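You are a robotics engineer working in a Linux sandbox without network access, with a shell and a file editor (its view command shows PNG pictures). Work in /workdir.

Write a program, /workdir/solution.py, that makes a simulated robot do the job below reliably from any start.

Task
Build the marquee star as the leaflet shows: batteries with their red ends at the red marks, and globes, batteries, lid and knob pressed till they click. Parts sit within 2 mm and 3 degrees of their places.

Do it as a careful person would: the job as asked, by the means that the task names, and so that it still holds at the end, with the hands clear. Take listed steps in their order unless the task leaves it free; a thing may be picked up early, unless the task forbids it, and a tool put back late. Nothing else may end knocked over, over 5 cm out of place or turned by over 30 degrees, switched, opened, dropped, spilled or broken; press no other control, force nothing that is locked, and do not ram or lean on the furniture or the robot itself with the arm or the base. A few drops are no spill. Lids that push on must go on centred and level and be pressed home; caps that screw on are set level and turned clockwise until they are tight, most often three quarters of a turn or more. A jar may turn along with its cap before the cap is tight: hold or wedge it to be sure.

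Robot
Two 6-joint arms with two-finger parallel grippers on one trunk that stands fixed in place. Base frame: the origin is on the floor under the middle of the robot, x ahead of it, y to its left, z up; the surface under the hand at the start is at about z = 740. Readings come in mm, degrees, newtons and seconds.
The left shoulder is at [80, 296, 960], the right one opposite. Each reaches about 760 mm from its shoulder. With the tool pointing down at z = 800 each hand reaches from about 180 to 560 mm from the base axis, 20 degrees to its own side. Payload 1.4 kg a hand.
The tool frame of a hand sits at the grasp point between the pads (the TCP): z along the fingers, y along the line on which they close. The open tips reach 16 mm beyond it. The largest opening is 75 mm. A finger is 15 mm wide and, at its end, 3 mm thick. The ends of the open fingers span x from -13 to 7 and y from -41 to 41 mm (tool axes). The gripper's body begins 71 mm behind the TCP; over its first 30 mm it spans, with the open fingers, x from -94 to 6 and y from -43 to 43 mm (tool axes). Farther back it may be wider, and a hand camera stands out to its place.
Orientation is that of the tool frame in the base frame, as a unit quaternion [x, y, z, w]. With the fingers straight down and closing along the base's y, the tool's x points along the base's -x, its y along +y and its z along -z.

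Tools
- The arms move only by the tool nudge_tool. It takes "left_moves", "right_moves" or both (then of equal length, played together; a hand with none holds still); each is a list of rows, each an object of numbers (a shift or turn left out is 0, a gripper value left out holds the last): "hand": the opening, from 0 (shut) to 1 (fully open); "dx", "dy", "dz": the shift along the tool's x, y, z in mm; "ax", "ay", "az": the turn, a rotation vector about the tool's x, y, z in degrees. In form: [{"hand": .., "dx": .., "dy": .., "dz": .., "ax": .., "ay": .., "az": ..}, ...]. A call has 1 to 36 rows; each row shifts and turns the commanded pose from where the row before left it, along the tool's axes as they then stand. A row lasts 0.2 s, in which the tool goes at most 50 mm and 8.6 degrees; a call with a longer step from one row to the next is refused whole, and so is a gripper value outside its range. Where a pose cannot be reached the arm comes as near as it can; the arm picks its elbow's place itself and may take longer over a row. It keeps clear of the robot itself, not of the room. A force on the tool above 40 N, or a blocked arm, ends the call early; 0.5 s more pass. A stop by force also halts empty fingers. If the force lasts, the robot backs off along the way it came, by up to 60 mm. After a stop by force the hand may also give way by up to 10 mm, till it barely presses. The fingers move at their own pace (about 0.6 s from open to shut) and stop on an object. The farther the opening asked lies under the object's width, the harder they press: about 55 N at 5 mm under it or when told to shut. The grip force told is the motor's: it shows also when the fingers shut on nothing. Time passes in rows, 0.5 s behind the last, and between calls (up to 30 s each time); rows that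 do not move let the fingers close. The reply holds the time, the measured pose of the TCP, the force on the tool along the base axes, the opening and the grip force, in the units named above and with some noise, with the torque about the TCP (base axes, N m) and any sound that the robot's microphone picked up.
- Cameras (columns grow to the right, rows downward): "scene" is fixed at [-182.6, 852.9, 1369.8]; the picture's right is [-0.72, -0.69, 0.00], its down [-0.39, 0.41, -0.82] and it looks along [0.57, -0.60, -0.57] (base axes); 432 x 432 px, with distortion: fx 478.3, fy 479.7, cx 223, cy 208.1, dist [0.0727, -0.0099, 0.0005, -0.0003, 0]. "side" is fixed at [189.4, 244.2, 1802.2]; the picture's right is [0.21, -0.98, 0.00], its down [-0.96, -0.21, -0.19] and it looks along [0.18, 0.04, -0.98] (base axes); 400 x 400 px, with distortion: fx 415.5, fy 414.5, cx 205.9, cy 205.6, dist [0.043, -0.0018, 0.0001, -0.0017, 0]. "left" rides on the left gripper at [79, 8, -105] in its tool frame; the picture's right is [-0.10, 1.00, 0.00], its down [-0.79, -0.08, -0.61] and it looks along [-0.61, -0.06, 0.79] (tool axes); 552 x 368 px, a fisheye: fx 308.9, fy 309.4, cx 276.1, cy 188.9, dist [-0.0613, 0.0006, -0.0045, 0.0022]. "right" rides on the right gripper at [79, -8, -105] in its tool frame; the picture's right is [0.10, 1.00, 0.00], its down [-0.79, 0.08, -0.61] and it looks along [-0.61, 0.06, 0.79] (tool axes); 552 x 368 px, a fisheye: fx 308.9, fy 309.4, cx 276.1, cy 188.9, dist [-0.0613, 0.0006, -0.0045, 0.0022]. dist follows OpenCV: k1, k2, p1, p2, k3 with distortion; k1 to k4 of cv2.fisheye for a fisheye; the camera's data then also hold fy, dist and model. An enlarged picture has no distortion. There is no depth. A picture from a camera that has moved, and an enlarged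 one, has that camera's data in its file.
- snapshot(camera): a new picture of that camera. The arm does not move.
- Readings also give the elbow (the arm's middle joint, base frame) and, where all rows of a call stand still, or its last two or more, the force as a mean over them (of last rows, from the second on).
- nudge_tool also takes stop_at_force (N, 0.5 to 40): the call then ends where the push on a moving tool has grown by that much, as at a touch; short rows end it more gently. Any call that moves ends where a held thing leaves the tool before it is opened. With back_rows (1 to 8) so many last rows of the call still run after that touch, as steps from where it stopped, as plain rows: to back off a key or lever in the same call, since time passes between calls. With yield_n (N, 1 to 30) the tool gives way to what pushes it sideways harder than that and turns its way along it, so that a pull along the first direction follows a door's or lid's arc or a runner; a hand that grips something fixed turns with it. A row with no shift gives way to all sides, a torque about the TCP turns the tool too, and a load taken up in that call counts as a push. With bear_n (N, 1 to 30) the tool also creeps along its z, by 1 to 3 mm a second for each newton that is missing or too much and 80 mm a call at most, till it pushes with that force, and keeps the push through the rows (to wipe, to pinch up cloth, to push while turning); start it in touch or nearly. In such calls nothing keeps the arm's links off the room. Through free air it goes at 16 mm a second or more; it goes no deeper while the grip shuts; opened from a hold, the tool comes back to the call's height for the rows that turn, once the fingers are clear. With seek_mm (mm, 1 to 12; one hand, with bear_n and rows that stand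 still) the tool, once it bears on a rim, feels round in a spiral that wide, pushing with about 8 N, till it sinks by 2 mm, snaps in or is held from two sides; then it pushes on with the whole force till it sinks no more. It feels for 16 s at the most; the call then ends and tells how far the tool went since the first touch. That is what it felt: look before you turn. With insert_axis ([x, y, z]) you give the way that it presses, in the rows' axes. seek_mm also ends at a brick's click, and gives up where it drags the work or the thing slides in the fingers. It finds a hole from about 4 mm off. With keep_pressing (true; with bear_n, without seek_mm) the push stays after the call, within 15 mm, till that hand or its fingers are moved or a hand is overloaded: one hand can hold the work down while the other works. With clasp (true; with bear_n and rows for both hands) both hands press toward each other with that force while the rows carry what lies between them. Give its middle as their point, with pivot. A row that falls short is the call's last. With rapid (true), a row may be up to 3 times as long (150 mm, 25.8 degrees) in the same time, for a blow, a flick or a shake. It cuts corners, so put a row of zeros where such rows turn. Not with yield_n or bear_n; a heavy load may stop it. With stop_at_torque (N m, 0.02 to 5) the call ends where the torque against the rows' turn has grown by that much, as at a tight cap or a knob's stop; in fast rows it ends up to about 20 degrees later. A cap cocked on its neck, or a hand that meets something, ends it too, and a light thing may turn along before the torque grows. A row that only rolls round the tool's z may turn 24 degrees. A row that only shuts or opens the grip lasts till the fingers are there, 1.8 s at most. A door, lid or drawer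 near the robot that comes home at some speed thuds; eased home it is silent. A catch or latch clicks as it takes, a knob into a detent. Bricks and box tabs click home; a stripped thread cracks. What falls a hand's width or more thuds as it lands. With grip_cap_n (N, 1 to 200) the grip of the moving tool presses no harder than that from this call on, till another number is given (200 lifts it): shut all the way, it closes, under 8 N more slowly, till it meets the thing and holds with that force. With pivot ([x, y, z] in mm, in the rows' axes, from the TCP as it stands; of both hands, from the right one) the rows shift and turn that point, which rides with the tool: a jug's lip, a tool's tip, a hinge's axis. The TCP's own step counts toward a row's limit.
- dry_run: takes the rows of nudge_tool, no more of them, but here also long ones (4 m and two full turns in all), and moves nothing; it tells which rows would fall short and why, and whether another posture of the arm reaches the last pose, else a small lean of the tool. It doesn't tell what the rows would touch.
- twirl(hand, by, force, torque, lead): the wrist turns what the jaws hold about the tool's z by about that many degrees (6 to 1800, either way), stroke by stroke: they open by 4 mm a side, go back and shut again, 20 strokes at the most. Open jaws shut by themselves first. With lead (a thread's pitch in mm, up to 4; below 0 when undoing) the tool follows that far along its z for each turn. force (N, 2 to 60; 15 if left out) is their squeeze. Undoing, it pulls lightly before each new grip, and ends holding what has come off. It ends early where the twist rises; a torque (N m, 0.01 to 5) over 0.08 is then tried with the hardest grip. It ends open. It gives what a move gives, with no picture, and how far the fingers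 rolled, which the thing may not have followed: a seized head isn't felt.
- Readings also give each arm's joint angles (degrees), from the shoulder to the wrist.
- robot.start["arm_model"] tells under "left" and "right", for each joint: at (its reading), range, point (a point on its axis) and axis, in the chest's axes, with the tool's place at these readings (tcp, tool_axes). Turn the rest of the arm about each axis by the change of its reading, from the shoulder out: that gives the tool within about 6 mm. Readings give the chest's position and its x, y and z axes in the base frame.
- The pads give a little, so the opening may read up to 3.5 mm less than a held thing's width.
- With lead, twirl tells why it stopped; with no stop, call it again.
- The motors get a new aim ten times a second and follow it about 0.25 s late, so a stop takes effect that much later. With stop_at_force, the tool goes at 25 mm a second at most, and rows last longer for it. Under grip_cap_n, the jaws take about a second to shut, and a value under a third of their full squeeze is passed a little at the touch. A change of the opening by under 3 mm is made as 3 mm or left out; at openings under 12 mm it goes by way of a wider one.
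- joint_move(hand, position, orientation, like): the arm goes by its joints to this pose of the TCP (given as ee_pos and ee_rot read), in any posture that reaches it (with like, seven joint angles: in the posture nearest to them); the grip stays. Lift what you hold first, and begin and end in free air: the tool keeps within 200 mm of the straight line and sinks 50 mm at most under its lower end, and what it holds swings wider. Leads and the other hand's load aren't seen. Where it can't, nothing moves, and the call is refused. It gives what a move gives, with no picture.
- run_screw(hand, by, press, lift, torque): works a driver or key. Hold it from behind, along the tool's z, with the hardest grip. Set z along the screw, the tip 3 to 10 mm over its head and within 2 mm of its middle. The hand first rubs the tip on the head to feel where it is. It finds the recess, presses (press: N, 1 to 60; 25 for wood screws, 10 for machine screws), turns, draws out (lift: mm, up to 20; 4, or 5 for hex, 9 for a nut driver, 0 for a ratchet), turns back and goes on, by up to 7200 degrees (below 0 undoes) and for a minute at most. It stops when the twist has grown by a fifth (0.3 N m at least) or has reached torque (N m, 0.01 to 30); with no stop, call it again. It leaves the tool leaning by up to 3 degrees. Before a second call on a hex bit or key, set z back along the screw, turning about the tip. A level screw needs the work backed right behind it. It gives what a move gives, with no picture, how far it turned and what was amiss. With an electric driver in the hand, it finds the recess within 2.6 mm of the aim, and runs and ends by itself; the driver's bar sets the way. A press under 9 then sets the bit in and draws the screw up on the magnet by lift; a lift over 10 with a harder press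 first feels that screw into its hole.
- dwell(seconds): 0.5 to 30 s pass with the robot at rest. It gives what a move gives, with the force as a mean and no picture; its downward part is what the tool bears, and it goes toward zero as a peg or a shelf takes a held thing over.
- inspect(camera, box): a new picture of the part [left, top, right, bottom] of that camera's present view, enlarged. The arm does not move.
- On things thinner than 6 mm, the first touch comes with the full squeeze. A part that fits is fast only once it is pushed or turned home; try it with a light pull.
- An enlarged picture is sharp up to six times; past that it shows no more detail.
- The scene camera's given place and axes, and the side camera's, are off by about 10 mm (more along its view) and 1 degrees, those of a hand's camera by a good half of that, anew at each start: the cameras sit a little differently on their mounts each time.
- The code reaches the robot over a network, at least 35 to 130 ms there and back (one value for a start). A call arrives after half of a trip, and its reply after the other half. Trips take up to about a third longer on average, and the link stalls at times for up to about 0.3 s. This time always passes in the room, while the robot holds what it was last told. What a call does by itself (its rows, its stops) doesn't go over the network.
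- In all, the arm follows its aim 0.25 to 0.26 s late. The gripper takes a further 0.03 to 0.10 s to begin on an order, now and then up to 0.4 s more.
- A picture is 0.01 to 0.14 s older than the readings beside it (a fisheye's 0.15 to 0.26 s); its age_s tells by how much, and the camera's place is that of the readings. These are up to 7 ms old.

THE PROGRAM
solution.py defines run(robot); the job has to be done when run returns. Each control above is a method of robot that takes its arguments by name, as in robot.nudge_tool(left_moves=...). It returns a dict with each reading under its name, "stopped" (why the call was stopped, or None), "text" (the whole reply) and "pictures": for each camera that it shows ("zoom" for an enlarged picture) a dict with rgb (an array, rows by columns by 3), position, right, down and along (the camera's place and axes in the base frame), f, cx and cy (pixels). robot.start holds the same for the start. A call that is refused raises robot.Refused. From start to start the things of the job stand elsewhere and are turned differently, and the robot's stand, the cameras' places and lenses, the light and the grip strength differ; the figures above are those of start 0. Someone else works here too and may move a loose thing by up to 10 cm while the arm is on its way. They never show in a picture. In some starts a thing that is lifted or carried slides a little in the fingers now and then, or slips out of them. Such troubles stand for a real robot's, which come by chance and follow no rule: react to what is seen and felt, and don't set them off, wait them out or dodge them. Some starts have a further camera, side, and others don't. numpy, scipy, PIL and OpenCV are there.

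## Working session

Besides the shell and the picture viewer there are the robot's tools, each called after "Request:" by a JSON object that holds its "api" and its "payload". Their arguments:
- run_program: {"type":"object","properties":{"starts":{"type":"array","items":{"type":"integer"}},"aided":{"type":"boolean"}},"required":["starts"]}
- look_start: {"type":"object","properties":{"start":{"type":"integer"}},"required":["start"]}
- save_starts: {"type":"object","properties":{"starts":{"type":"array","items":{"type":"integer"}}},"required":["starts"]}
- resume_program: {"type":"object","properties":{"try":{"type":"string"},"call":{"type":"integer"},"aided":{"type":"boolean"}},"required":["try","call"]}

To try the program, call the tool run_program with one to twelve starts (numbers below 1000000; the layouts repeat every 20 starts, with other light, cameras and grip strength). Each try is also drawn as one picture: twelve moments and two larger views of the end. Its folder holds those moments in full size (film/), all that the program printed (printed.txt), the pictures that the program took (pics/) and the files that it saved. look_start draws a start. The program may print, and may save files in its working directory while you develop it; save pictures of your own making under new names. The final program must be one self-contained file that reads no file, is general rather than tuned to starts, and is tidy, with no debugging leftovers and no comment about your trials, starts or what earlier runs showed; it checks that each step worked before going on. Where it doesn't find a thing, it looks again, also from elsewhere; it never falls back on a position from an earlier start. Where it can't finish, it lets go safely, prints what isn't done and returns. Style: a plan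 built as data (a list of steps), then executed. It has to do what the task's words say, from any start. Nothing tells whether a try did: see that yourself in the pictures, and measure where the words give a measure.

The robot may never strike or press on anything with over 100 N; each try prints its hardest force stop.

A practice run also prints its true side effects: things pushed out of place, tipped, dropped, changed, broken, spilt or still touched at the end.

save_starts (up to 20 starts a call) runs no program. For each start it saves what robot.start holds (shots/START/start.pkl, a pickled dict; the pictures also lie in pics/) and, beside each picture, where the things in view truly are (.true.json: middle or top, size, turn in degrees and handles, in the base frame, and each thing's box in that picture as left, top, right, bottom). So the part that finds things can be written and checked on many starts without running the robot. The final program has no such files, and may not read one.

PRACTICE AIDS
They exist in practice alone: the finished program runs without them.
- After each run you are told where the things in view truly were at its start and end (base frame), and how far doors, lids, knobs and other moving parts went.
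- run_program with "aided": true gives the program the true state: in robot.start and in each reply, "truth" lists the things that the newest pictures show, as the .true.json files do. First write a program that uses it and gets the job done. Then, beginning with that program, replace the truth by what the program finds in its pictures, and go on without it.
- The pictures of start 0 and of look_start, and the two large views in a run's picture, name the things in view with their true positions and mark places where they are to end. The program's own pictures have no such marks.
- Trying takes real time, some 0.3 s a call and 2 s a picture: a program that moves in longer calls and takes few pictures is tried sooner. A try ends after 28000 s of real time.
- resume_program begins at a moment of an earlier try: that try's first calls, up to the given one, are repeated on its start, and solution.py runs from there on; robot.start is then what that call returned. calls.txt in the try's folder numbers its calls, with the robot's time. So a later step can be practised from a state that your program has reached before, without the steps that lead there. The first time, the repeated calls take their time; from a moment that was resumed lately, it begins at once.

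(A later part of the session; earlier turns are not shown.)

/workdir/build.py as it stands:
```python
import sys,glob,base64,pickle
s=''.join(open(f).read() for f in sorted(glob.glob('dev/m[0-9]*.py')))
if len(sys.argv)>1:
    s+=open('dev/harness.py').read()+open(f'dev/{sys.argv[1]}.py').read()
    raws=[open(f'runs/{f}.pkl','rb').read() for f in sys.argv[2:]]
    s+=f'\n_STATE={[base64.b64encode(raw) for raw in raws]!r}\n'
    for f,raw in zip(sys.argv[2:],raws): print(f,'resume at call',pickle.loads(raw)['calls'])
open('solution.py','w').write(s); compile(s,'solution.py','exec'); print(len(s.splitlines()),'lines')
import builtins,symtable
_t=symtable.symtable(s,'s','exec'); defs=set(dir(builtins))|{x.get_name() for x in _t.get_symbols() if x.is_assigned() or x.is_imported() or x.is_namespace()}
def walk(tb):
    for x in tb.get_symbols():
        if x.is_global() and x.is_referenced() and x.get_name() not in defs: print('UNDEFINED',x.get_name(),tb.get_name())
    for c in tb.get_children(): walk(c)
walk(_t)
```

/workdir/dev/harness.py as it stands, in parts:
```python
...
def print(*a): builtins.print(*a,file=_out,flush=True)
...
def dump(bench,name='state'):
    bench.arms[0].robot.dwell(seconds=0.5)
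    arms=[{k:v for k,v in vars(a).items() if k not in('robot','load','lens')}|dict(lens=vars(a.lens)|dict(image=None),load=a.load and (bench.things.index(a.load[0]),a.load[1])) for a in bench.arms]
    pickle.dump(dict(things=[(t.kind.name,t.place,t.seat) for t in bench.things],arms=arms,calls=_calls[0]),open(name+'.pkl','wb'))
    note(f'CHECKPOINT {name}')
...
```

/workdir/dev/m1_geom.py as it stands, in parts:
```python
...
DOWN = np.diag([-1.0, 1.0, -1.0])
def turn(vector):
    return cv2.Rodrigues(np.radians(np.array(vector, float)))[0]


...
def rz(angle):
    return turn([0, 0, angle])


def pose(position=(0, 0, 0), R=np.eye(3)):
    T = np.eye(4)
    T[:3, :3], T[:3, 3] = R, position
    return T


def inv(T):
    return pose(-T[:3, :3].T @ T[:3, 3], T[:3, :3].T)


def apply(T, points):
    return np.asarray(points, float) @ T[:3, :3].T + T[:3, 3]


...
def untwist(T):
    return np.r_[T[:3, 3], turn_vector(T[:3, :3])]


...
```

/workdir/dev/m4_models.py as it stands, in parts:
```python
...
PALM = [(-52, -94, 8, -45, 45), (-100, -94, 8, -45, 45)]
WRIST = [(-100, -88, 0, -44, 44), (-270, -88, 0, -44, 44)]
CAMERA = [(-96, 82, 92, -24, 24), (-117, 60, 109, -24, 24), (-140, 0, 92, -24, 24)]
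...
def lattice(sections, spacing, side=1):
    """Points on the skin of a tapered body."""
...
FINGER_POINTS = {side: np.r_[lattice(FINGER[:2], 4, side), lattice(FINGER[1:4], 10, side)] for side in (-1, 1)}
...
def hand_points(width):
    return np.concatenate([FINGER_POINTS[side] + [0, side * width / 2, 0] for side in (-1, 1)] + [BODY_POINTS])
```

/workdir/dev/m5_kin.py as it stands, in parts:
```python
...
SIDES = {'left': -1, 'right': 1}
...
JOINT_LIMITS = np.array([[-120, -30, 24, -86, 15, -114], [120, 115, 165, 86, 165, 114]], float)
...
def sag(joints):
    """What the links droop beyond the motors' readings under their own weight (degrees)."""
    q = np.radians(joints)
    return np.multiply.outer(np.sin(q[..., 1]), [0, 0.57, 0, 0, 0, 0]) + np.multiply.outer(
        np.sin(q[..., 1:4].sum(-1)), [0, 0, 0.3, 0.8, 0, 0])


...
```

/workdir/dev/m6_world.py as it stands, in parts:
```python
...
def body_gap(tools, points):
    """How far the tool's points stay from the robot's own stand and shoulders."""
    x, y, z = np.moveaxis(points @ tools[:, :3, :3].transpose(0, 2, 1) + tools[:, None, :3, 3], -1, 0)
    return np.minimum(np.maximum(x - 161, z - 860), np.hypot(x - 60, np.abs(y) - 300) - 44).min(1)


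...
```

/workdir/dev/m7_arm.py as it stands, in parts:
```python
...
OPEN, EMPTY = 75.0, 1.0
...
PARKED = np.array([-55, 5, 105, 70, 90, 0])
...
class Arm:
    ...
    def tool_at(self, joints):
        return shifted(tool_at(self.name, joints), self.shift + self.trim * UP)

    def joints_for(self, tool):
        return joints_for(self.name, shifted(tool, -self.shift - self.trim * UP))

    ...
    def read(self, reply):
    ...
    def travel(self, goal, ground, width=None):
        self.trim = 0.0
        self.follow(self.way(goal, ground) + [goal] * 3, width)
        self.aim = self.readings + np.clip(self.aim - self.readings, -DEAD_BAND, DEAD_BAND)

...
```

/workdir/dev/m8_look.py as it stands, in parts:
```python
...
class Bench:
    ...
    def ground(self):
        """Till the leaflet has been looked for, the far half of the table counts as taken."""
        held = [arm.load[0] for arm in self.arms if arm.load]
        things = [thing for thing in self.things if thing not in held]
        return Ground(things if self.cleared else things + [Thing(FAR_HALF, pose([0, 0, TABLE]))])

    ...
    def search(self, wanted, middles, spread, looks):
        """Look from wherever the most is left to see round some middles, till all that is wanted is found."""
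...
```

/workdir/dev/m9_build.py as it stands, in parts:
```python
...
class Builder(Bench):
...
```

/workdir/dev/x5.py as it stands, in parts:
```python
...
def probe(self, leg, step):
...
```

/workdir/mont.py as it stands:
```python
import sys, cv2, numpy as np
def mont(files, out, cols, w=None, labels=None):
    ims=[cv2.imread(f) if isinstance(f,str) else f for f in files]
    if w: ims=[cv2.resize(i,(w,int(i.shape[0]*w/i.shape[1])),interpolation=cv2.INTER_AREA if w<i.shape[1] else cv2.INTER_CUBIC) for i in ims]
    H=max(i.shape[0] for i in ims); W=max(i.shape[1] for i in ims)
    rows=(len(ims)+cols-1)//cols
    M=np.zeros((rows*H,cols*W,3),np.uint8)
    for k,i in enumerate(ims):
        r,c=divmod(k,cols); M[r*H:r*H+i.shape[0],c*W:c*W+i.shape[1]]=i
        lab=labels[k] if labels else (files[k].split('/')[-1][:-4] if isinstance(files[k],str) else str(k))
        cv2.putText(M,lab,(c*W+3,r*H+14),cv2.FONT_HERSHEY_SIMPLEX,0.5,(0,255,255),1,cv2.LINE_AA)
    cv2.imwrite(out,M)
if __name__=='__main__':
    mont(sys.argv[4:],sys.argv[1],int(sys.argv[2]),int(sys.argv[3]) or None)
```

```bash
cd /workdir && cat dev/m1*.py dev/m2*.py dev/m3*.py
```

```text
import contextlib
import functools
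import itertools
import re
from dataclasses import dataclass

import cv2
import numpy as np
from scipy.optimize import least_squares
from scipy.spatial import ConvexHull
from scipy.spatial.transform import Rotation

# ----------------------------------------------------------------------------
# Poses (4 x 4 matrices, mm) and turns (degrees)
# ----------------------------------------------------------------------------

UP = np.array([0.0, 0.0, 1.0])
DOWN = np.diag([-1.0, 1.0, -1.0])


def turn(vector):
    return cv2.Rodrigues(np.radians(np.array(vector, float)))[0]


def turn_vector(R):
    return np.degrees(Rotation.from_matrix(R).as_rotvec())


def rx(angle):
    return turn([angle, 0, 0])


def ry(angle):
    return turn([0, angle, 0])


def rz(angle):
    return turn([0, 0, angle])


def pose(position=(0, 0, 0), R=np.eye(3)):
    T = np.eye(4)
    T[:3, :3], T[:3, 3] = R, position
    return T


def inv(T):
    return pose(-T[:3, :3].T @ T[:3, 3], T[:3, :3].T)


def apply(T, points):
    return np.asarray(points, float) @ T[:3, :3].T + T[:3, 3]


def shifted(T, shift):
    T = T.copy()
    T[..., :3, 3] += shift
    return T


def twist(x):
    """The pose that shifts by x[:3] and turns by x[3:]."""
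    return pose(x[:3], turn(x[3:6]))


def untwist(T):
    return np.r_[T[:3, 3], turn_vector(T[:3, :3])]


def norm(v):
    return float(np.linalg.norm(v))


def unit(v):
    return np.asarray(v, float) / (norm(v) + 1e-12)


def angle_between(a, b):
    return float(np.degrees(np.arccos(np.clip(unit(a) @ unit(b), -1, 1))))


def turn_between(A, B):
    return norm(turn_vector(A[:3, :3].T @ B[:3, :3]))


def swing(a, b):
    """The shortest turn that takes direction a to direction b."""
    return turn(unit(np.cross(a, b)) * angle_between(a, b))


def heading(v):
    return float(np.degrees(np.arctan2(v[1], v[0])))


def wrap(angle, period=360.0):
    return (angle + period / 2) % period - period / 2


def polar(radius, angle):
    return radius * np.array([np.cos(np.radians(angle)), np.sin(np.radians(angle))])


# ----------------------------------------------------------------------------
# Convex solids, of which all things are modelled
# ----------------------------------------------------------------------------

PAINTS = {
    'black': (14, 13, 12), 'board': (150, 138, 121), 'table': (160, 141, 105), 'felt': (66, 62, 57),
    'wood': (165, 122, 65), 'gold': (140, 92, 18), 'teal': (28, 112, 88), 'pink': (170, 72, 84),
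    'red': (150, 20, 14), 'white': (196, 181, 162), 'lamp': (180, 160, 105), 'steel': (70, 65, 55),
    'mint': (62, 125, 95), 'hand': (15, 14, 13), 'paper': (212, 198, 180),
}
SHADES = {'white': (-0.55, -0.55, -0.55), 'pink': (-1.5, -1.3, -1.35)}      # how tones change in the hand's shade


class Solid:
    """The convex hull of some points. Only a traced solid's outline is sought in pictures."""

    def __init__(self, points, paint, traced=True):
        self.points, self.paint, self.traced = np.array(points, float), paint, traced
        self.planes = np.unique(ConvexHull(self.points).equations.round(6), axis=0)
        self.middle = (self.points.min(0) + self.points.max(0)) / 2
        self.radius = np.linalg.norm(self.points - self.middle, axis=1).max()

    def moved(self, place):
        return Solid(apply(place, self.points), self.paint, self.traced)

    def corners(self, eye):
        return self.points

    def depths(self, eyes, rays):
        """How far along each unit ray the solid begins; inf where it is missed."""
        slope = rays @ self.planes[:, :3].T
        t = -(eyes @ self.planes[:, :3].T + self.planes[:, 3]) / np.where(np.abs(slope) < 1e-9, 1e-9, slope)
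        enter = np.where(slope <= -1e-9, t, -np.inf).max(-1)
        leave = np.where(slope > -1e-9, t, np.inf).min(-1)
        return np.where((enter < leave) & (enter > 0), enter, np.inf)


class Ball:
    def __init__(self, radius, paint, middle=np.zeros(3)):
        self.middle, self.radius, self.paint, self.traced = middle, radius, paint, True
        self.points = middle + radius * np.array([unit(p) for p in itertools.product((-1, 0, 1), repeat=3) if any(p)])

    def moved(self, place):
        return Ball(self.radius, self.paint, apply(place, self.middle))

    def corners(self, eye):
        share = self.radius / norm(eye - self.middle)
        rim = np.c_[polar(self.radius * np.sqrt(max(1 - share ** 2, 0)), np.arange(0, 360, 3.0)).T,
                    np.full(120, self.radius * share)]
        return self.middle + rim @ swing(UP, eye - self.middle + 1e-6).T

    def depths(self, eyes, rays):
        to = self.middle - eyes
        along = (rays * to).sum(-1)
        square = along ** 2 - (to * to).sum(-1) + self.radius ** 2
        return np.where((square > 0) & (along > 0), along - np.sqrt(np.abs(square)), np.inf)


def prism(outline, bottom, top, paint, traced=True):
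    return Solid([(x, y, z) for x, y in outline for z in (bottom, top)], paint, traced)


def block(xs, ys, zs, paint, traced=True):
    return Solid(list(itertools.product(xs, ys, zs)), paint, traced)


def lathe(profile, paint, place=np.eye(4), traced=True):
    """A round solid about z from (radius, height) pairs."""
    rings = [(*polar(r, a), z) for r, z in profile for a in np.arange(0, 360, 9.0)]
    return Solid(apply(place, rings), paint, traced)


def star(tip, notch, bottom, top, paint):
    return [prism([(0, 0), polar(notch, a - 36), polar(tip, a), polar(notch, a + 36)], bottom, top, paint)
            for a in STAR_POINTS]


STAR_POINTS = (90, 162, 18, 234, 306)


# ----------------------------------------------------------------------------
# Pictures: the outlines of the models are fitted to the edges in them
# ----------------------------------------------------------------------------

class View:
    """A picture with its lens. Points are given in the camera's frame (right, down, along)."""

    def __init__(self, picture):
        self.image = np.asarray(picture['rgb'], np.float32)
        self.size = np.array(self.image.shape[1::-1])
        self.focal = np.array([picture['f'], picture.get('fy', picture['f'])])
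        self.centre = np.array([picture['cx'], picture['cy']])
        self.fisheye = picture.get('model') == 'fisheye'
        self.bend = picture.get('dist', np.zeros(4))

    def stretch(self, angle):
        return angle * (1 + sum(k * angle ** (2 * i + 2) for i, k in enumerate(self.bend[:4])))

    def project(self, points):
        points = np.asarray(points, float)
        if self.fisheye:
            off = np.hypot(points[..., :1], points[..., 1:2]) + 1e-9
            flat = points[..., :2] / off * self.stretch(np.minimum(np.arctan2(off, points[..., 2:]), 1.3))
        else:
            flat = points[..., :2] / np.maximum(points[..., 2:], 1e-3)
        return flat * self.focal + self.centre

    def rays(self, pixels):
        flat = (np.asarray(pixels, float) - self.centre) / self.focal
        off = np.hypot(flat[..., :1], flat[..., 1:]) + 1e-9
        table = np.linspace(0, 1.3, 300)
        angle = np.interp(off, self.stretch(table), table) if self.fisheye else np.arctan(off)
        return np.concatenate([flat / off * np.sin(angle), np.cos(angle)], -1)

    def holds(self, pixels, margin=0.0):
        inside = ((pixels >= margin) & (pixels <= self.size - 1 - margin)).all(-1)
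        return inside & (np.linalg.norm((pixels - self.centre) / self.focal, axis=-1) < 0.93 if self.fisheye else True)

    def colours(self, pixels):
        grid = pixels.astype(np.float32)
        return cv2.remap(self.image, grid[..., 0], grid[..., 1], cv2.INTER_LINEAR, borderMode=cv2.BORDER_REPLICATE)


def cast(bodies, rays):
    """For each ray, the number of the first solid met among all bodies' solids, or -1."""
    nearest, first, number = np.full(len(rays), np.inf), np.full(len(rays), -1), 0
    for solids, place in bodies:
        eye, local = inv(place)[:3, 3], rays @ place[:3, :3]
        to = np.array([solid.middle for solid in solids]) - eye
        reached = (to @ local.T) ** 2 >= ((to * to).sum(1) - [solid.radius ** 2 for solid in solids])[:, None]
        for i in np.flatnonzero(reached.any(1)):
            near = np.flatnonzero(reached[i])
            depth = solids[i].depths(eye, local[near])
            closer = depth < nearest[near]
            nearest[near[closer]], first[near[closer]] = depth[closer], number + i
        number += len(solids)
    return first


def cover(view, bodies):
    """The pixels that some bodies hide, with a margin."""
    columns, rows = view.size // 4
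    pixels = np.mgrid[:rows, :columns].reshape(2, -1).T[:, ::-1] * 4 + 1.5
    hit = cast(bodies, view.rays(pixels)).reshape(rows, columns) >= 0
    return cv2.resize(cv2.dilate(hit.astype(np.uint8), np.ones((5, 5))), view.size) > 0


def trace(view, solid, place, spacing):
    """Points along a solid's outline (its own frame), their pixels and the outward normals there."""
    corners = solid.corners(inv(place)[:3, 3])
    seen = apply(place, corners)
    if seen[:, 2].min() < 3:
        return np.zeros((0, 3)), np.zeros((0, 2)), np.zeros((0, 2))
    flat = seen[:, :2] / seen[:, 2:] * view.focal[0]
    ring = cv2.convexHull(flat.astype(np.float32), returnPoints=False)[:, 0]
    after = np.roll(ring, -1)
    lengths = np.linalg.norm(flat[after] - flat[ring], axis=1) + 1e-9
    ends = np.cumsum(lengths)
    count = int(np.clip(ends[-1] / spacing, 8, 600))
    at = (np.arange(count) + 0.5) * ends[-1] / count
    side = np.searchsorted(ends, at)
    a, b = ring[side], after[side]
    share = 1 - (ends[side] - at) / lengths[side]
    share = share * seen[a, 2] / (share * seen[a, 2] + (1 - share) * seen[b, 2])
    points = corners[a] + share[:, None] * (corners[b] - corners[a])
    pixels = view.project(apply(place, points))
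    tangent = view.project(apply(place, points + 1e-3 * (corners[b] - corners[a]))) - pixels
    normals = np.c_[tangent[:, 1], -tangent[:, 0]] / (np.linalg.norm(tangent, axis=1)[:, None] + 1e-15)
    keep = view.holds(pixels, 3)
    return points[keep], pixels[keep], normals[keep]


def tone(colours):
    return np.log(np.asarray(colours, np.float32) + 12)


def hue(tones):
    return tones - tones.mean(-1, keepdims=True)


def likeness(steps, expected):
    """How well steps of tone (last axis: the colours) match the expected one, from 0 to 1.

    The more two paints differ in hue, the less it counts which of them is lit more brightly.
    """
    light = expected.mean(-1, keepdims=True)
    tint = np.linalg.norm(hue(expected), axis=-1, keepdims=True)
    dimming = 1 - np.clip(np.abs(light) / (2.5 * tint + 1e-6), 0.2, 1)
    steps, expected = steps - dimming * steps.mean(-1, keepdims=True), expected - dimming * light
    size = np.linalg.norm(expected, axis=-1) + 1e-6
    agree = np.maximum((steps * expected).sum(-1), 0) / size
    strength = agree / size * (agree / (np.linalg.norm(steps, axis=-1) + 1e-6)) ** 3
    return strength / (strength + 0.35)


class Outline:
    """The visible edges of a model, each with the step of tone that is expected across it."""

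    def __init__(self, view, solids, place, others=(), backdrop='table', spacing=4.0):
        traced = [(i, *trace(view, s, place, spacing)) for i, s in enumerate(solids) if s.traced]
        owner = np.concatenate([np.full(len(t[1]), t[0]) for t in traced])
        points, pixels, normals = (np.concatenate([t[k] for t in traced]) for k in (1, 2, 3))
        bodies = [(solids, place), *others]
        paints = np.array([s.paint for body, _ in bodies for s in body] + [backdrop])
        probes = pixels + np.array([-2.2, -0.3, 0.3, 2.2])[:, None, None] * normals
        deep, inner, outer, far = cast(bodies, view.rays(probes.reshape(-1, 2))).reshape(4, -1)
        tones = tone([PAINTS[p] for p in paints])
        steps = tones[inner] - tones[outer]
        keep = ((inner == owner) & (paints[deep] == paints[inner]) & (paints[far] == paints[outer])
                & (np.linalg.norm(steps, axis=1) > 0.12))
        self.view, self.tones, self.steps = view, tones[owner[keep]], steps[keep]
        self.shaded = self.steps + np.array([SHADES.get(p, (0, 0, 0)) for p in paints])[inner[keep]]
        self.points, self.pixels, self.normals = points[keep], pixels[keep], normals[keep]

    def __len__(self):
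        return len(self.points)

    def hue_miss(self):
        """How far the hue just inside the edges is from that of the paints."""
        off = tone(self.view.colours((self.pixels - 3 * self.normals)[None])[0]) - self.tones
        return norm(np.median(hue(off), axis=0))

    def profiles(self, reach):
        """Colours across each edge, and how well each offset looks like the expected step."""
        offsets = np.arange(-reach - 4, reach + 5.0)
        across = self.pixels[:, None] + offsets[:, None] * self.normals[:, None]
        along = (self.normals[:, ::-1] * [1, -1])[:, None]
        colours = sum(self.view.colours(across + k * along) for k in (-1.5, 0, 1.5)) / 3
        t = tone(colours)
        steps = (t[:, 1:-7] + t[:, 2:-6] + t[:, 3:-5] - t[:, 5:-3] - t[:, 6:-2] - t[:, 7:-1]) / 3
        score = np.maximum(likeness(steps, self.steps[:, None]), likeness(steps, self.shaded[:, None]))
        unrest = np.linalg.norm(t[:, 8:] - t[:, 6:-2], axis=-1) / (np.linalg.norm(steps, axis=-1) + 0.05)
        return colours, score / (1 + unrest ** 2) * self.view.holds(across[:, 4:-4], 1)

    def find(self, reach):
        """The offset of the best edge along each normal, to a fraction of a pixel, and its quality."""
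        colours, score = self.profiles(reach)
        offsets, rows = np.arange(-reach, reach + 1.0), np.arange(len(self))
        peaks = (score >= np.roll(score, 1, 1)) & (score >= np.roll(score, -1, 1))
        best = np.argmax(score * peaks * np.exp(-0.5 * (offsets / (0.8 * reach)) ** 2), axis=1)
        near = colours[rows[:, None], best[:, None] + np.arange(1, 8)]
        rise = np.einsum('nlc,nc->nl', np.diff(near, axis=1), near[:, -2] - near[:, 1])
        rise = np.maximum(rise - 0.15 * rise.max(1, keepdims=True), 1e-9)
        return offsets[best] + rise @ np.arange(-2.5, 3) / rise.sum(1), score[rows, best]

    def best_shift(self, reach):
        """The shift of the whole outline, within reach pixels, that meets the most edges."""
        pace = max(1, reach // 24)
        score = self.profiles(int(1.5 * reach) + 1)[1]
        score = cv2.dilate(score.astype(np.float32), np.ones((1, 2 * max(pace, reach // 12) + 1)))
        grid = np.arange(-reach, reach + 1, pace)
        shifts = np.stack(np.meshgrid(grid, grid), -1).reshape(-1, 2)
        columns = np.rint(self.normals @ shifts.T).astype(int) + score.shape[1] // 2
        total = np.take_along_axis(score, columns, 1).mean(0) * (1 - 0.1 * (shifts ** 2).sum(1) / reach ** 2)
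        return shifts[np.argmax(total)]


class Fit:
    """A model's pose, found in a picture from a guess that may be off by reach (mm).

    spread says how far it may shift (mm) and turn (degrees) along the given axes. share is the part of the
    expected edges that the picture bears out, length how much edge there was to see (mm). Blur may swell
    or shrink the whole outline a little, which is the seventh unknown.
    """

    def __init__(self, view, camera, solids, guess, spread, others=(), reach=4.0, axes=np.eye(3)):
        self.place, self.share, self.length, self.support, self.hue_miss = guess, 0.0, 0.0, -np.inf, np.inf
        self.necks = None
        back = inv(camera)
        others = [(body, back @ place) for body, place in others]
        outline = Outline(view, solids, back @ guess, others)
        if len(outline) < 10:
            return
        self.frame = pose(apply(guess, outline.points.mean(0)), axes)
        before, after = back @ self.frame, inv(self.frame) @ guess
        middle = before[:3, 3]
        across = view.project(middle + swing(UP, middle).T[:2]) - view.project(middle)
        scale = np.sqrt(abs(np.linalg.det(across)))
        prior, x = np.diag(1 / np.r_[spread, 0.2 + 0.06 * scale] ** 2), np.zeros(7)
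        reach = int(np.clip(reach * scale, 3, 160))
        if reach > 8:
            aim = view.rays(view.project(middle) + outline.best_shift(reach)) * norm(middle)
            x[:3] = before[:3, :3].T @ (aim - middle)
            reach = max(6, reach // 2)
        for reach in (reach, max(4, reach // 2), max(4, reach // 4), 3):
            outline = Outline(view, solids, before @ twist(x) @ after, others)
            if len(outline) < 10:
                return
            offsets, quality = outline.find(reach)
            targets = outline.pixels + offsets[:, None] * outline.normals
            worth = np.clip((quality - 0.15) / 0.4, 0, 1) * min(1.0, 60 / len(outline))

            def misses(x):
                pixels = view.project(apply(before @ twist(x) @ after, outline.points))
                return ((pixels - targets) * outline.normals).sum(1) + x[6]

            slopes = np.array([(misses(x + e) - misses(x - e)) / 0.02 for e in 0.01 * np.eye(7)]).T
            for width in reach * np.array([0.6, 0.4, 0.3, 0.25]):
                miss = misses(x)
                weight = worth / (1 + (miss / width) ** 2) ** 2 / (0.3 + 0.08 * reach) ** 2
                stiffness = slopes.T @ (weight[:, None] * slopes) + prior
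                x = x - np.linalg.solve(stiffness, slopes.T @ (weight * miss) + prior @ x)
        self.place, self.outline, self.targets = self.frame @ twist(x) @ after, outline, targets
        self.good = (np.abs(misses(x)) < max(1.3, 0.25 * scale)) & (quality > 0.2)
        self.share, self.length = float(self.good.mean()), 4.0 * len(outline) / scale
        self.support = (2 * self.share - 1) * self.length
        self.covariance, self.shot = np.linalg.inv(stiffness), (view, camera)
        self.hue_miss, self.swell = outline.hue_miss(), -x[6] / scale


def sharp_edges(view, blur):
    """For 16 directions, the steps of tone that are crisp. The soft edge of a shadow doesn't count."""
    fine, coarse = ([cv2.Sobel(cv2.GaussianBlur(tone(view.image), (0, 0), width), -1, *order, scale=blur / 3)
                     for order in ((1, 0), (0, 1))] for width in (blur, 3.5 * blur))
    dx, dy = (a - b for a, b in zip(fine, coarse))
    crisp = np.linalg.norm(np.hypot(*fine), axis=-1) > np.linalg.norm(np.hypot(*coarse), axis=-1)
    size, maps = np.linalg.norm(np.hypot(dx, dy), axis=-1) + 1e-4, []
    for cos, sin in polar(1, np.arange(16) * 180 / 16).T.tolist():
        step = np.linalg.norm(dx * cos + dy * sin, axis=-1)
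        maps.append(cv2.dilate(step * (step / size) ** 10 * crisp, disc(round(1.5 * blur))))
    return np.array(maps)


def neck_evidence(view, centre, paint, axes, hidden):
    """For each way that the axis of a globe may point, how much of its neck's outline the picture shows (mm).

    The neck must have the globe's hue, and if it points toward the camera it must show its dark bore.
    """
    def at(points):
        columns, rows = np.moveaxis(np.clip(view.project(points) + 0.5, 0, view.size - 1).astype(int), -1, 0)
        return rows, columns

    sight, scale = unit(centre), norm(view.project(centre + swing(UP, centre)[:, 0]) - view.project(centre))
    across, facing = np.cross(axes, sight), axes @ sight
    across /= np.linalg.norm(across, axis=1)[:, None] + 1e-9
    frames = np.stack([-axes, across, np.cross(axes, across) * -np.sign(facing)[:, None]], 1)
    side = np.array([(depth, NECK, 0) for depth in np.arange(8, NECK_END, 1.5)])
    end = [(NECK_END, *polar(NECK, a)) for a in range(0, 181, 10)]
    points = centre + np.r_[side, end, side[::-1] * [1, -1, 1]] @ frames
    along, middles = np.diff(view.project(points), axis=1), (points[:, 1:] + points[:, :-1]) / 2
    beyond = np.linalg.norm(np.cross(middles, sight), axis=-1) / (middles @ sight) * norm(centre) > BALL + 0.7
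    turns = np.rint(np.arctan2(along[..., 0], -along[..., 1]) / np.pi * 16).astype(int) % 16
    step, tones = sharp_edges(view, max(1.0, 0.2 * scale))[(turns, *at(middles))], tone(view.image)
    inside = at(0.87 * middles + 0.13 * (centre - 10 * axes[:, None]))
    alien = np.clip(5 * np.linalg.norm(hue(tones[inside] - tone(PAINTS[paint])), axis=-1) - 1.5, 0, 1)
    grain = max(np.median(step[beyond]), 0.01)
    worth = (step / (step + 4 * grain) - 0.36 - 0.7 * alien) * beyond * ~hidden[at(middles)]
    face = at(centre + np.array([(NECK_END, *polar(r, a)) for r in (4, 7.4) for a in range(0, 360, 45)]) @ frames)
    light = tones[face].mean(-1)
    darker = (np.clip(light[:, 8:] - light[:, :8], -0.5, 0.5) - 0.2) * ~(hidden[face][:, 8:] | hidden[face][:, :8])
    return (worth * np.linalg.norm(along, axis=-1)).sum(1) / scale + 30 * darker.mean(1) * np.clip(4 * facing - 0.5, 0, 1)


def scan(view, camera, solids, period, floor, backdrop, hidden, count):
    """Likely poses of a model that lies level anywhere in the picture, by laying its plan over a plan view."""
    size = max(norm(s.middle[:2]) + s.radius for s in solids)
    cell = float(np.clip(size / 30, 1.3, 4.0))
    above = View({'rgb': np.zeros((1000, 1000, 3)), 'f': 1e4, 'cx': 500, 'cy': 500})
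    plan = Outline(above, solids, pose([0, 0, 5e3], rx(180)), backdrop=backdrop, spacing=max(4, size / 4))
    low = plan.points[:, 2] < plan.points[:, 2].min() + 25
    points, normals, steps = plan.points[low], plan.normals[low] * [1, -1], plan.steps[low]
    height = floor + points[:, 2].mean()

    corner = np.maximum(camera[:2, 3] - 520, WORKTOP[0])
    shape = ((np.minimum(camera[:2, 3] + 520, WORKTOP[1]) - corner) / cell).astype(int)
    ground = np.concatenate([corner + cell * np.moveaxis(np.indices(shape), 0, -1), np.full((*shape, 1), height)], -1)
    pixels = view.project(apply(inv(camera), ground))
    clear = view.holds(pixels, 2)
    clear[clear] = ~hidden[tuple(pixels[clear].astype(int).T[::-1])]
    if not clear.any():
        return []
    window = tuple(slice(i.min(), i.max() + 1) for i in np.nonzero(clear))
    ground, pixels, clear = ground[window], pixels[window], cv2.erode(clear[window].astype(np.uint8), np.ones((5, 5)))
    tones = cv2.GaussianBlur(tone(view.colours(pixels)), (0, 0), 1.2)
    slopes = [cv2.Sobel(tones, -1, *order, scale=0.45) for order in ((0, 1), (1, 0))]
    pad = int(size / cell) + 2
    expected, sort = np.unique(steps.round(3), axis=0, return_inverse=True)

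    @functools.cache
    def field(kind, eighth):
        dx, dy = polar(1, 22.5 * eighth).astype(np.float32)
        return np.pad(likeness(-dx * slopes[0] - dy * slopes[1], expected[kind]) * clear, pad)

    yaws = np.linspace(0, period, int(np.ceil(period / max(4, 170 * cell / size))), endpoint=False) if period else [0]
    scores = np.zeros((len(yaws), *clear.shape), np.float32)
    for score, yaw in zip(scores, yaws):
        R = rz(yaw)[:2, :2]
        for (i, j), normal, kind in zip(np.rint(points[:, :2] @ R.T / cell).astype(int) + pad, normals @ R.T, sort):
            score += field(kind, round(heading(normal) / 22.5) % 16)[i:i + len(clear), j:j + clear.shape[1]]
    best = scores.max(0) / len(points)
    peaks = np.argwhere((best >= cv2.dilate(best, np.ones((9, 9)))) & (best > 0.12))
    peaks = sorted(peaks, key=lambda p: -best[tuple(p)])[:count]
    return [(best[i, j], pose([*ground[i, j, :2], floor], rz(yaws[scores[:, i, j].argmax()]))) for i, j in peaks]
```

```bash
cd /workdir && mkdir -p dev_bak7 && cp dev/*.py dev_bak7/ && cat > dev/x7.py <<'EOF'
def main(robot):
    b=Builder(robot); rng=np.random.default_rng(1); res=[]
    for arm in b.arms:
        other=[a for a in b.arms if a is not arm][0]
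        other.travel(PARKED,b.ground(),OPEN)
        arm.travel(np.array([15,5,100,75,90,0.]),b.ground(),20)
        start=tool_at(arm.name,arm.aim-sag(arm.aim)); n=0
        while n<220:
            y=rng.uniform(20,330)*-SIDES[arm.name]
            R=turn([*rng.uniform(-1,1,2)*[14,30],0])@rz(rng.uniform(-180,180))@DOWN
            p=np.array([rng.uniform(180,265),y,850.])
            tools=np.array([pose(p-[0,0,4*k],R) for k in range(33)])
            q=joints_for(arm.name,tools)
            if np.minimum(q-JOINT_LIMITS[0],JOINT_LIMITS[1]-q).min()<1: continue
            g=body_gap(tools,hand_points(20))
            if g[0]<25 or g.min()>22: continue
            path=[start,*tools]
            rows=[dict(zip(('dx','dy','dz','ax','ay','az'),untwist(inv(a)@c).tolist())) for a,c in itertools.pairwise(path)]
            try: r=robot._r.dry_run(**{arm.name+'_moves':rows})
            except robot.Refused as e: print('refused',e); continue
            res.append((arm.name,tools,r['text'])); n+=1
            if n<4: print(r['text'])
    pickle.dump(res,open('probe.pkl','wb'))
EOF
python3 build.py x7
```

```text
2022 lines
```

Request:
{"api": "run_program", "payload": {"starts": [21], "aided": true}}

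```text
start 21: the program ran to its end; ended at 31 s after 444 calls; force stops 0; side effects: none; picture: runs/031_start21/film.png
truly, at the start (base frame, mm): star backboard middle [324.0, 160.0, 751.0], turned -97.0 degrees; glitter liner middle [326.0, 454.0, 778.0], turned -90.0 degrees; star rim middle [309.0, 460.0, 759.0], turned 54.0 degrees; white globe middle [469.0, -4.0, 752.0], turned -16.0 degrees; pink globe middle [423.0, -192.0, 761.0], turned -98.0 degrees; white globe middle [426.0, -255.0, 758.0], turned 151.0 degrees; white globe middle [411.0, -135.0, 758.0], turned -60.0 degrees; pink globe middle [363.0, -219.0, 761.0], turned -98.0 degrees; battery middle [239.0, -106.0, 760.0], turned -98.0 degrees; battery middle [282.0, -112.0, 760.0], turned -98.0 degrees; battery middle [326.0, -118.0, 760.0], turned -98.0 degrees; battery lid middle [244.0, -188.0, 755.0], turned -111.0 degrees; dimmer knob middle [261.0, -261.0, 754.0], turned 8.0 degrees; globe tray middle [328.0, -179.0, 749.0], turned -98.0 degrees; marquee leaflet middle [644.0, 127.0, 873.0], turned -87.0 degrees
truly, at the end (base frame, mm): star backboard middle [324.0, 160.0, 751.0], turned -97.0 degrees; glitter liner middle [326.0, 454.0, 778.0], turned -90.0 degrees; star rim middle [309.0, 460.0, 759.0], turned 54.0 degrees; white globe middle [469.0, -4.0, 752.0], turned -16.0 degrees; pink globe middle [423.0, -192.0, 761.0], turned -98.0 degrees; white globe middle [426.0, -255.0, 758.0], turned 151.0 degrees; white globe middle [411.0, -135.0, 758.0], turned -60.0 degrees; pink globe middle [363.0, -219.0, 761.0], turned -98.0 degrees; battery middle [239.0, -106.0, 760.0], turned -98.0 degrees; battery middle [282.0, -112.0, 760.0], turned -98.0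 degrees; battery middle [326.0, -118.0, 760.0], turned -98.0 degrees; battery lid middle [244.0, -188.0, 755.0], turned -111.0 degrees; dimmer knob middle [261.0, -261.0, 754.0], turned 8.0 degrees; globe tray middle [328.0, -179.0, 749.0], turned -98.0 degrees; star tray middle [334.0, 451.0, 753.0], turned -78.0 degrees; folded teal t-shirt middle [530.0, -505.0, 771.0], turned -89.0 degrees
```

```bash
cd /workdir && cat runs/031_start21/out.txt | cut -c1-700 | head -30; cat off.py | head -40
```

```text
every row is in reach
every row is in reach
every row is in reach
every row is in reach
every row is in reach
right hand would fall short: row 25, 26, 27, 28, 29, 30, 31, 32, 33 (row 25: the arm would meet the robot's body; short by 6.0 mm and 0.0 degrees; no clear posture reaches the last pose from here; it does with the tool turned by [-11.0, 10.0, -1.0] degrees about the base axes)
real 177.95271277427673 cpu 2.736113602
import json,glob,pickle,os,time,sys
for f in sorted(glob.glob('dev/m[0-9]*.py')): exec(compile(open(f).read(),f,'exec'))
from mont import mont
np.set_printoptions(precision=2, suppress=True, linewidth=200)
if os.path.exists('v/a.png'): os.remove('v/a.png')
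def loadpic(f):
    d=json.load(open(f[:-4]+'.json')); d={k:(np.array(v) if isinstance(v,list) else v) for k,v in d.items()}
    d['rgb']=cv2.imread(f)[:,:,::-1].copy(); return d
def campose(p): return pose(p['position'],Rotation.from_matrix(np.array([p[k] for k in('right','down','along')]).T).as_matrix())
def rd(r,h): return pose(r[h+'_ee_pos'],Rotation.from_quat(r[h+'_ee_rot']).as_matrix())
def gam(im,g=0.5): return (255*(im/255.)**g).astype(np.uint8)
def draw(view,camera,fits,s=1.0,g=0.7):
    im=cv2.resize(gam(view.image,g)[:,:,::-1],None,fx=s,fy=s,interpolation=cv2.INTER_CUBIC)
    for f in fits:
        if f.length:
            for u,ok in zip(view.project(apply(inv(camera)@f.place,f.outline.points)),f.good): cv2.circle(im,tuple(np.int32((u+.5)*s*8-4)),6,(0,255,0) if ok else (0,0,255),-1,cv2.LINE_AA,3)
    return im
def truth(s):
    th={}
    for f in glob.glob(f'shots/{s}/pics/*.true.json'):
        for x in json.load(open(f))['things']: th[(x['name'],tuple(x['centre']))]=x
    return list(th.values())
def true_things(s,tr=None):
    out=[]
    for t in tr or truth(s):
        c=np.array(t['centre']); R=rz(t['yaw']); n=t['name']; foot=t['foot_top_z'][0]
        at=lambda k,off,z: out.append(Thing(k,pose([*(c+R@[*off,0])[:2],z],R)))
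        if n=='star backboard': at(BOARD,(0,25.85),740)
        elif n=='globe tray': at(TRAY,(0,0),740); at(HOLDERS,(0,0),740)
        elif n=='star tray': at(TRAY,(0,0),740)
        elif n=='glitter liner': at(LINER,(0,-9.5),c[2]-9.5)
        elif n=='star rim': at(RIM,(0,-10.3),c[2]-13)
        elif n=='battery': at(BATTERY,(0,0),c[2])
        elif n=='battery lid': at(LID,(0,0),foot)
        elif n=='dimmer knob': at(KNOB,(0,0),foot)
        elif n=='marquee leaflet': at(LEAFLET,(0,-96),740)
        elif 'shirt' in n: at(SHIRT,(0,0),740)
        elif 'globe' in n:
            R=R@ry(t['tilt']); out.append(Thing(PINK_GLOBE if 'pink' in n else WHITE_GLOBE,pose(c+R@[0,0,2.6],R)))
    return out
```

```bash
cd /workdir && cat > pb.py <<'EOF'
exec(open('off.py').read())
res=pickle.load(open('runs/031_start21/probe.pkl','rb'))
D=[]
import collections; why=collections.Counter()
for name,tools,text in res:
    m=re.search(r'\(row (\d+): (.*?); short by ([\d.]+) mm and ([\d.]+)',text)
    if not m: D.append((name,tools,None)); why['ok']+=1; continue
    why[m[2]]+=1
    if 'body' in m[2]: D.append((name,tools,int(m[1])-1))
print(why)
pickle.dump(D,open('probe_d.pkl','wb'))
groups={'finger':np.concatenate([FINGER_POINTS[s]+[0,s*10,0] for s in(-1,1)]),'palm':lattice(PALM,10),'wrist':lattice(WRIST,15),'cam':lattice(CAMERA,5)}
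out=[]
for name,tools,k in D:
    if k is None:
        g={n:body_gap(tools,p).min() for n,p in groups.items()}; n=min(g,key=g.get)
        if g[n]<3: print('free',name,tools[0,:2,3],n,'%.1f'%g[n])
for name,tools,k in D:
    if k is None: continue
    T=tools[k]; best=None
    for n,p in groups.items():
        P=apply(T,p); g=np.maximum(P[:,0]-161,P[:,2]-860); i=g.argmin()
        if best is None or g[i]<best[0]: best=(g[i],n,P[i],p[i])
    out.append((best[1],best[0],k,name,best[2],best[3],T[:3,2]))
for o in sorted(out,key=lambda o:(o[0],o[4][1])): print(o[0],'%.1f'%o[1],*o[2:])
EOF
python3 pb.py | cut -c1-130 | awk 'NR<3 || NR%2==0' | head -150
```

```text
Counter({'ok': 236, "the arm would meet the robot's body": 204})
free left [241.65 150.57] cam 0.9
free left [221.22 186.96] cam -6.9
free left [205.29 265.94] cam -14.1
free left [223.93 108.38] cam -2.8
free left [217.51 101.75] palm -4.0
free left [235.9   85.92] cam -17.7
free left [250.08  23.54] cam -5.8
free left [216.24 286.76] palm 2.5
free left [249.08 202.46] cam -12.6
free left [254.67  25.96] cam 1.4
free left [261.21 178.85] cam -0.5
free left [216.62 261.43] cam -0.3
free left [251.31 113.5 ] cam -13.4
free left [248.63 315.52] cam -10.1
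free left [227.27 296.18] cam -7.2
free left [261.37 131.35] cam -4.0
free left [232.73 162.85] cam 0.0
free left [229.38 156.83] palm 2.3
free right [ 227.03 -221.16] cam -0.7
free right [ 218.15 -171.32] cam -1.3
free right [256.16 -36.63] wrist -8.4
free right [ 211.88 -180.65] cam -1.0
free right [ 246.67 -321.2 ] palm -1.2
free right [ 264.26 -205.21] cam -7.6
free right [ 222.86 -216.39] cam -19.3
free right [254.39 -71.1 ] cam -5.6
free right [ 214.5  -329.36] cam 1.4
free right [ 202.68 -165.5 ] cam -12.5
free right [ 221.56 -149.04] cam 1.5
free right [ 216.7 -194. ] cam -10.5
free right [ 211.36 -318.27] cam 1.7
free right [ 231.96 -135.88] wrist -2.9
free right [ 220.63 -271.18] cam -9.5
free right [ 236.97 -142.82] cam -20.3
free right [224.6  -67.35] cam -5.7
free right [ 221.2  -163.13] cam -5.0
free right [ 249.07 -275.24] cam 0.1
free right [ 235.66 -229.57] cam -7.1
free right [ 225.01 -141.84] cam 0.4
free right [ 257.94 -240.92] cam -19.5
free right [258.45 -46.04] cam -2.1
free right [ 242.32 -135.47] cam 1.0
free right [ 227.58 -289.62] cam 0.7
free right [ 250.1  -159.96] cam -9.9
free right [ 243.46 -251.25] cam 2.6
free right [ 261.72 -326.42] cam -12.2
free right [ 252.74 -308.94] cam -0.9
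free right [ 264.53 -136.79] cam -16.5
free right [ 221.83 -300.93] cam -2.1
free right [ 244.07 -288.84] cam -19.6
cam -14.9 19 right [ 141.54 -349.98  845.05] [ 92.    4.8 -96. ] [ 0.17  0.17 -0.97]
cam -12.5 25 right [ 147.69 -321.67  847.54] [  95.4   24.  -100.2] [ 0.03 -0.12 -0.99]
cam -16.2 27 right [ 144.78 -297.04  843.56] [ 87.  24. -96.] [-0.02 -0.11 -0.99]
cam -15.0 27 right [ 144.83 -274.19  845.04] [ 92. -24. -96.] [-0.09 -0.02 -1.  ]
cam -15.5 24 right [ 145.51 -260.25  842.51] [ 92. -24. -96.] [ 0.08 -0.02 -1.  ]
cam -10.5 30 right [ 150.47 -242.6   845.5 ] [ 92.  24. -96.] [-0.25 -0.03 -0.97]
cam -18.3 16 right [ 142.75 -240.4   840.06] [ 92.  24. -96.] [ 0.37  0.07 -0.93]
cam -13.0 25 right [ 148.   -229.32  845.48] [ 92.   -4.8 -96. ] [-0.18  0.21 -0.96]
cam -11.9 25 right [ 145.43 -219.71  848.09] [ 92. -24. -96.] [-0.09 -0.18 -0.98]
cam -13.0 29 right [ 148.02 -210.01  845.45] [  95.4   24.  -100.2] [-0.16  0.15 -0.98]
cam -10.8 25 right [ 150.19 -206.03  847.4 ] [  95.4   24.  -100.2] [ 0.02 -0.07 -1.  ]
cam -17.5 23 right [ 141.36 -196.48  842.49] [  98.8   24.  -104.4] [ 0.04  0.21 -0.98]
cam -20.3 29 right [ 136.5  -193.75  839.74] [ 92.  24. -96.] [-0.08 -0.17 -0.98]
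cam -15.4 22 right [ 145.09 -189.19  844.55] [ 92.  24. -96.] [ 0.14  0.03 -0.99]
cam -17.8 14 right [ 106.16 -179.97  842.17] [ 92. -24. -96.] [ 0.4   0.1  -0.91]
cam -19.9 12 right [ 100.43 -177.42  840.08] [ 92. -24. -96.] [ 0.45  0.18 -0.88]
cam -18.1 24 right [ 142.54 -170.77  841.89] [ 92.  24. -96.] [ 0.09 -0.11 -0.99]
cam -18.7 24 right [ 129.84 -167.6   841.32] [ 92. -24. -96.] [ 0.11  0.21 -0.97]
cam -16.3 23 right [ 141.49 -161.26  843.71] [ 92. -24. -96.] [ 0.08 -0.06 -0.99]
cam -20.2 26 right [ 128.51 -155.68  839.85] [ 82.  24. -96.] [-0.03 -0.14 -0.99]
cam -22.8 19 right [ 123.87 -152.12  837.19] [ 92.  24. -96.] [ 0.29 -0.21 -0.93]
cam -17.7 29 right [ 142.02 -144.95  842.3 ] [ 82.   14.4 -96. ] [-0.21 -0.05 -0.98]
cam -11.7 24 right [ 146.52 -141.1   848.3 ] [  95.4  -24.  -100.2] [ 0.04  0.08 -1.  ]
cam -12.7 24 right [ 148.3  -133.55  846.22] [ 92.   -4.8 -96. ] [-0.09 -0.19 -0.98]
cam -17.3 20 right [ 120.47 -128.03  842.7 ] [ 92.  24. -96.] [ 0.21  0.07 -0.97]
cam -19.8 22 right [ 141.25 -119.5   839.28] [  98.8   24.  -104.4] [ 0.36 -0.08 -0.93]
cam -15.4 27 right [ 142.56 -108.7   844.62] [ 92.  24. -96.] [-0.03 -0.14 -0.99]
cam -12.6 24 right [ 148.35 -102.16  844.35] [ 92. -24. -96.] [ 0.08  0.02 -1.  ]
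cam -19.2 19 right [138.13 -99.55 840.77] [ 92. -24. -96.] [ 0.26  0.07 -0.96]
cam -18.5 15 right [110.64 -95.01 841.52] [ 92.  24. -96.] [ 0.37  0.11 -0.92]
cam -16.6 13 right [112.41 -90.69 843.44] [ 92.  24. -96.] [ 0.41  0.13 -0.9 ]
cam -14.8 31 right [146.21 -89.42 844.93] [ 92.   -4.8 -96. ] [-0.3   0.01 -0.95]
cam -21.0 22 right [112.28 -85.9  838.97] [ 92. -24. -96.] [ 0.19 -0.01 -0.98]
cam -16.9 19 right [144.12 -81.76 842.95] [ 92.   -4.8 -96. ] [ 0.25 -0.1  -0.96]
cam -18.6 14 right [ 89.28 -78.02 841.44] [ 92.  24. -96.] [ 0.4  -0.11 -0.91]
cam -18.3 15 right [127.71 -73.77 841.69] [ 92.  24. -96.] [ 0.36 -0.16 -0.92]
cam -12.3 31 right [148.69 -66.2  843.99] [  95.4  -24.  -100.2] [-0.2   0.08 -0.98]
cam -9.6 30 right [150.6  -64.16 850.41] [ 105.6   14.4 -112.8] [-0.12  0.21 -0.97]
cam -20.1 22 right [100.79 -55.43 839.92] [ 92. -24. -96.] [ 0.14  0.19 -0.97]
cam -19.2 25 right [140.82 -49.38 840.85] [ 87. -24. -96.] [ 0.06  0.23 -0.97]
cam -22.5 18 right [ 99.2  -45.98 837.53] [ 92.  24. -96.] [ 0.32 -0.15 -0.94]
cam -16.4 30 right [144.65 -41.26 842.52] [ 92.    4.8 -96. ] [-0.28 -0.15 -0.95]
cam -14.2 18 right [143.88 -32.37 845.78] [ 92.  -14.4 -96. ] [ 0.19 -0.22 -0.95]
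cam -17.9 20 right [104.31 -28.83 842.07] [ 92.  24. -96.] [ 0.23 -0.01 -0.97]
cam -16.6 23 right [125.46 -17.56 843.44] [ 92.  24. -96.] [ 0.1  -0.02 -0.99]
cam -13.7 22 left [145.99 -10.38 846.27] [  95.4   24.  -100.2] [ 0.22 -0.04 -0.97]
cam -12.5 16 left [145.24  -6.21 847.49] [  98.8   24.  -104.4] [ 0.47 -0.07 -0.88]
cam -16.2 12 left [110.08   4.98 843.8 ] [ 92. -24. -96.] [ 0.45  0.11 -0.89]
cam -19.8 13 left [108.24  12.39 840.19] [ 92.  24. -96.] [ 0.45  0.07 -0.89]
cam -19.7 29 right [140.29  15.11 840.31] [ 82.  24. -96.] [-0.21 -0.13 -0.97]
cam -13.6 28 left [147.4   18.3  845.14] [ 92.  24. -96.] [-0.11 -0.06 -0.99]
cam -11.9 23 right [149.1   24.05 844.98] [  95.4  -24.  -100.2] [ 0.16  0.   -0.99]
cam -19.0 29 left [132.16  28.81 840.98] [ 82.  24. -96.] [-0.13 -0.1  -0.99]
cam -13.1 18 left [146.79  35.73 846.94] [ 92.  24. -96.] [ 0.23  0.13 -0.97]
cam -14.7 26 left [119.42  36.43 845.31] [ 82. -24. -96.] [-0.04  0.01 -1.  ]
cam -18.4 27 left [138.38  44.05 841.57] [ 87. -24. -96.] [-0.12  0.16 -0.98]
cam -17.0 16 left [140.7   50.09 843.  ] [ 92.  24. -96.] [ 0.34 -0.06 -0.94]
cam -19.5 19 left [115.1   54.54 840.52] [ 92. -24. -96.] [ 0.17  0.22 -0.96]
cam -18.0 20 left [125.53  58.29 841.97] [ 92.  24. -96.] [ 0.18  0.14 -0.97]
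cam -17.1 23 left [107.09  67.07 842.88] [ 92.  24. -96.] [ 0.1  -0.06 -0.99]
cam -13.9 29 left [146.18  71.67 846.07] [  95.4  -24.  -100.2] [-0.18 -0.06 -0.98]
cam -13.8 26 left [139.83  80.02 846.16] [ 82. -24. -96.] [-0.06  0.02 -1.  ]
cam -18.2 14 left [118.84  82.26 841.82] [ 92. -24. -96.] [ 0.42  0.05 -0.9 ]
cam -15.0 26 left [142.41  90.08 845.  ] [ 87. -24. -96.] [-0.03  0.05 -1.  ]
cam -18.5 16 left [ 93.98  92.84 841.48] [ 92.  24. -96.] [ 0.33 -0.15 -0.93]
cam -18.2 16 left [136.23  95.43 841.79] [ 92.  24. -96.] [ 0.3  -0.23 -0.92]
cam -19.1 14 left [127.55 103.56 840.93] [ 92. -24. -96.] [ 0.36  0.22 -0.91]
cam -15.0 16 left [101.27 108.61 844.99] [ 92. -24. -96.] [ 0.33 -0.   -0.94]
cam -18.9 23 left [109.34 112.02 841.09] [ 92.  24. -96.] [ 0.09 -0.18 -0.98]
cam -14.1 27 left [146.34 121.99 845.94] [ 82.    4.8 -96. ] [-0.09 -0.05 -0.99]
cam -11.8 17 left [149.2  134.03 846.46] [  98.8   24.  -104.4] [ 0.26  0.21 -0.94]
cam -19.1 14 left [100.51 138.62 840.87] [ 92. -24. -96.] [ 0.42  0.04 -0.91]
cam -10.6 25 left [149.29 140.74 849.42] [ 102.2   24.  -108.6] [-0.02  0.18 -0.98]
cam -21.1 18 left [104.58 143.9  838.91] [ 92. -24. -96.] [ 0.31  0.2  -0.93]
cam -18.2 11 left [119.46 146.14 841.82] [ 92.  24. -96.] [ 0.49  0.1  -0.87]
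cam -18.0 23 left [142.95 148.84 839.33] [ 92. -24. -96.] [ 0.21  0.09 -0.97]
cam -16.3 25 left [141.96 152.9  843.7 ] [ 92.    4.8 -96. ] [-0.04 -0.09 -1.  ]
cam -14.2 16 left [143.59 155.05 845.79] [ 92.  -14.4 -96. ] [ 0.27 -0.22 -0.94]
cam -11.4 31 left [149.57 164.88 843.69] [ 92.  24. -96.] [-0.29 -0.09 -0.95]
cam -14.7 30 left [146.27 169.32 844.35] [ 87.  24. -96.] [-0.24 -0.21 -0.95]
cam -14.2 26 left [146.02 170.87 845.82] [ 87.  24. -96.] [-0.05 -0.09 -0.99]
cam -16.2 19 left [144.46 177.08 843.85] [ 92. -24. -96.] [ 0.2  -0.14 -0.97]
cam -18.2 19 left [136.77 181.06 841.85] [ 92.  24. -96.] [ 0.26 -0.02 -0.97]
cam -11.4 30 left [149.64 185.21 844.54] [ 92.  24. -96.] [-0.21 -0.09 -0.97]
cam -15.8 24 left [113.15 193.18 844.21] [ 92.  24. -96.] [ 0.06  0.01 -1.  ]
cam -6.9 27 left [154.09 207.69 851.84] [  98.8   24.  -104.4] [-0.05  0.05 -1.  ]
cam -11.6 29 left [149.36 216.41 844.42] [ 92. -24. -96.] [-0.18 -0.06 -0.98]
cam -19.3 13 left [138.18 221.16 840.73] [ 92.  24. -96.] [ 0.43 -0.15 -0.89]
cam -14.0 30 left [147.03 222.6  845.81] [  95.4  -24.  -100.2] [-0.17  0.16 -0.97]
cam -18.5 21 left [126.4  226.93 841.53] [ 92.  24. -96.] [ 0.13 -0.18 -0.97]
cam -11.0 27 left [147.52 230.8  849.  ] [  95.4   24.  -100.2] [-0.04 -0.13 -0.99]
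cam -15.1 25 left [138.83 239.25 844.89] [ 82.  24. -96.] [-0.03 -0.05 -1.  ]
cam -9.7 26 left [149.77 243.93 850.28] [ 105.6   24.  -112.8] [ 0.13 -0.2  -0.97]
cam -9.9 26 left [151.11 287.78 847.97] [  95.4   24.  -100.2] [ 0.03 -0.1  -0.99]
cam -14.0 27 left [143.51 306.91 846.02] [ 92. -24. -96.] [-0.15 -0.07 -0.99]
cam -15.6 19 left [143.07 320.53 844.39] [  95.4  -24.  -100.2] [ 0.3   0.17 -0.94]
cam -15.9 23 left [139.23 380.8  844.05] [ 92.   -4.8 -96. ] [ 0.05 -0.1  -0.99]
finger -7.0 15 right [ 154.03 -162.99  846.72] [-94.  35. -44.] [-0.1   0.14 -0.99]
finger -9.8 18 right [151.21 -98.48 847.72] [-85.8  33.2 -41.2] [-0.34  0.2  -0.92]
```

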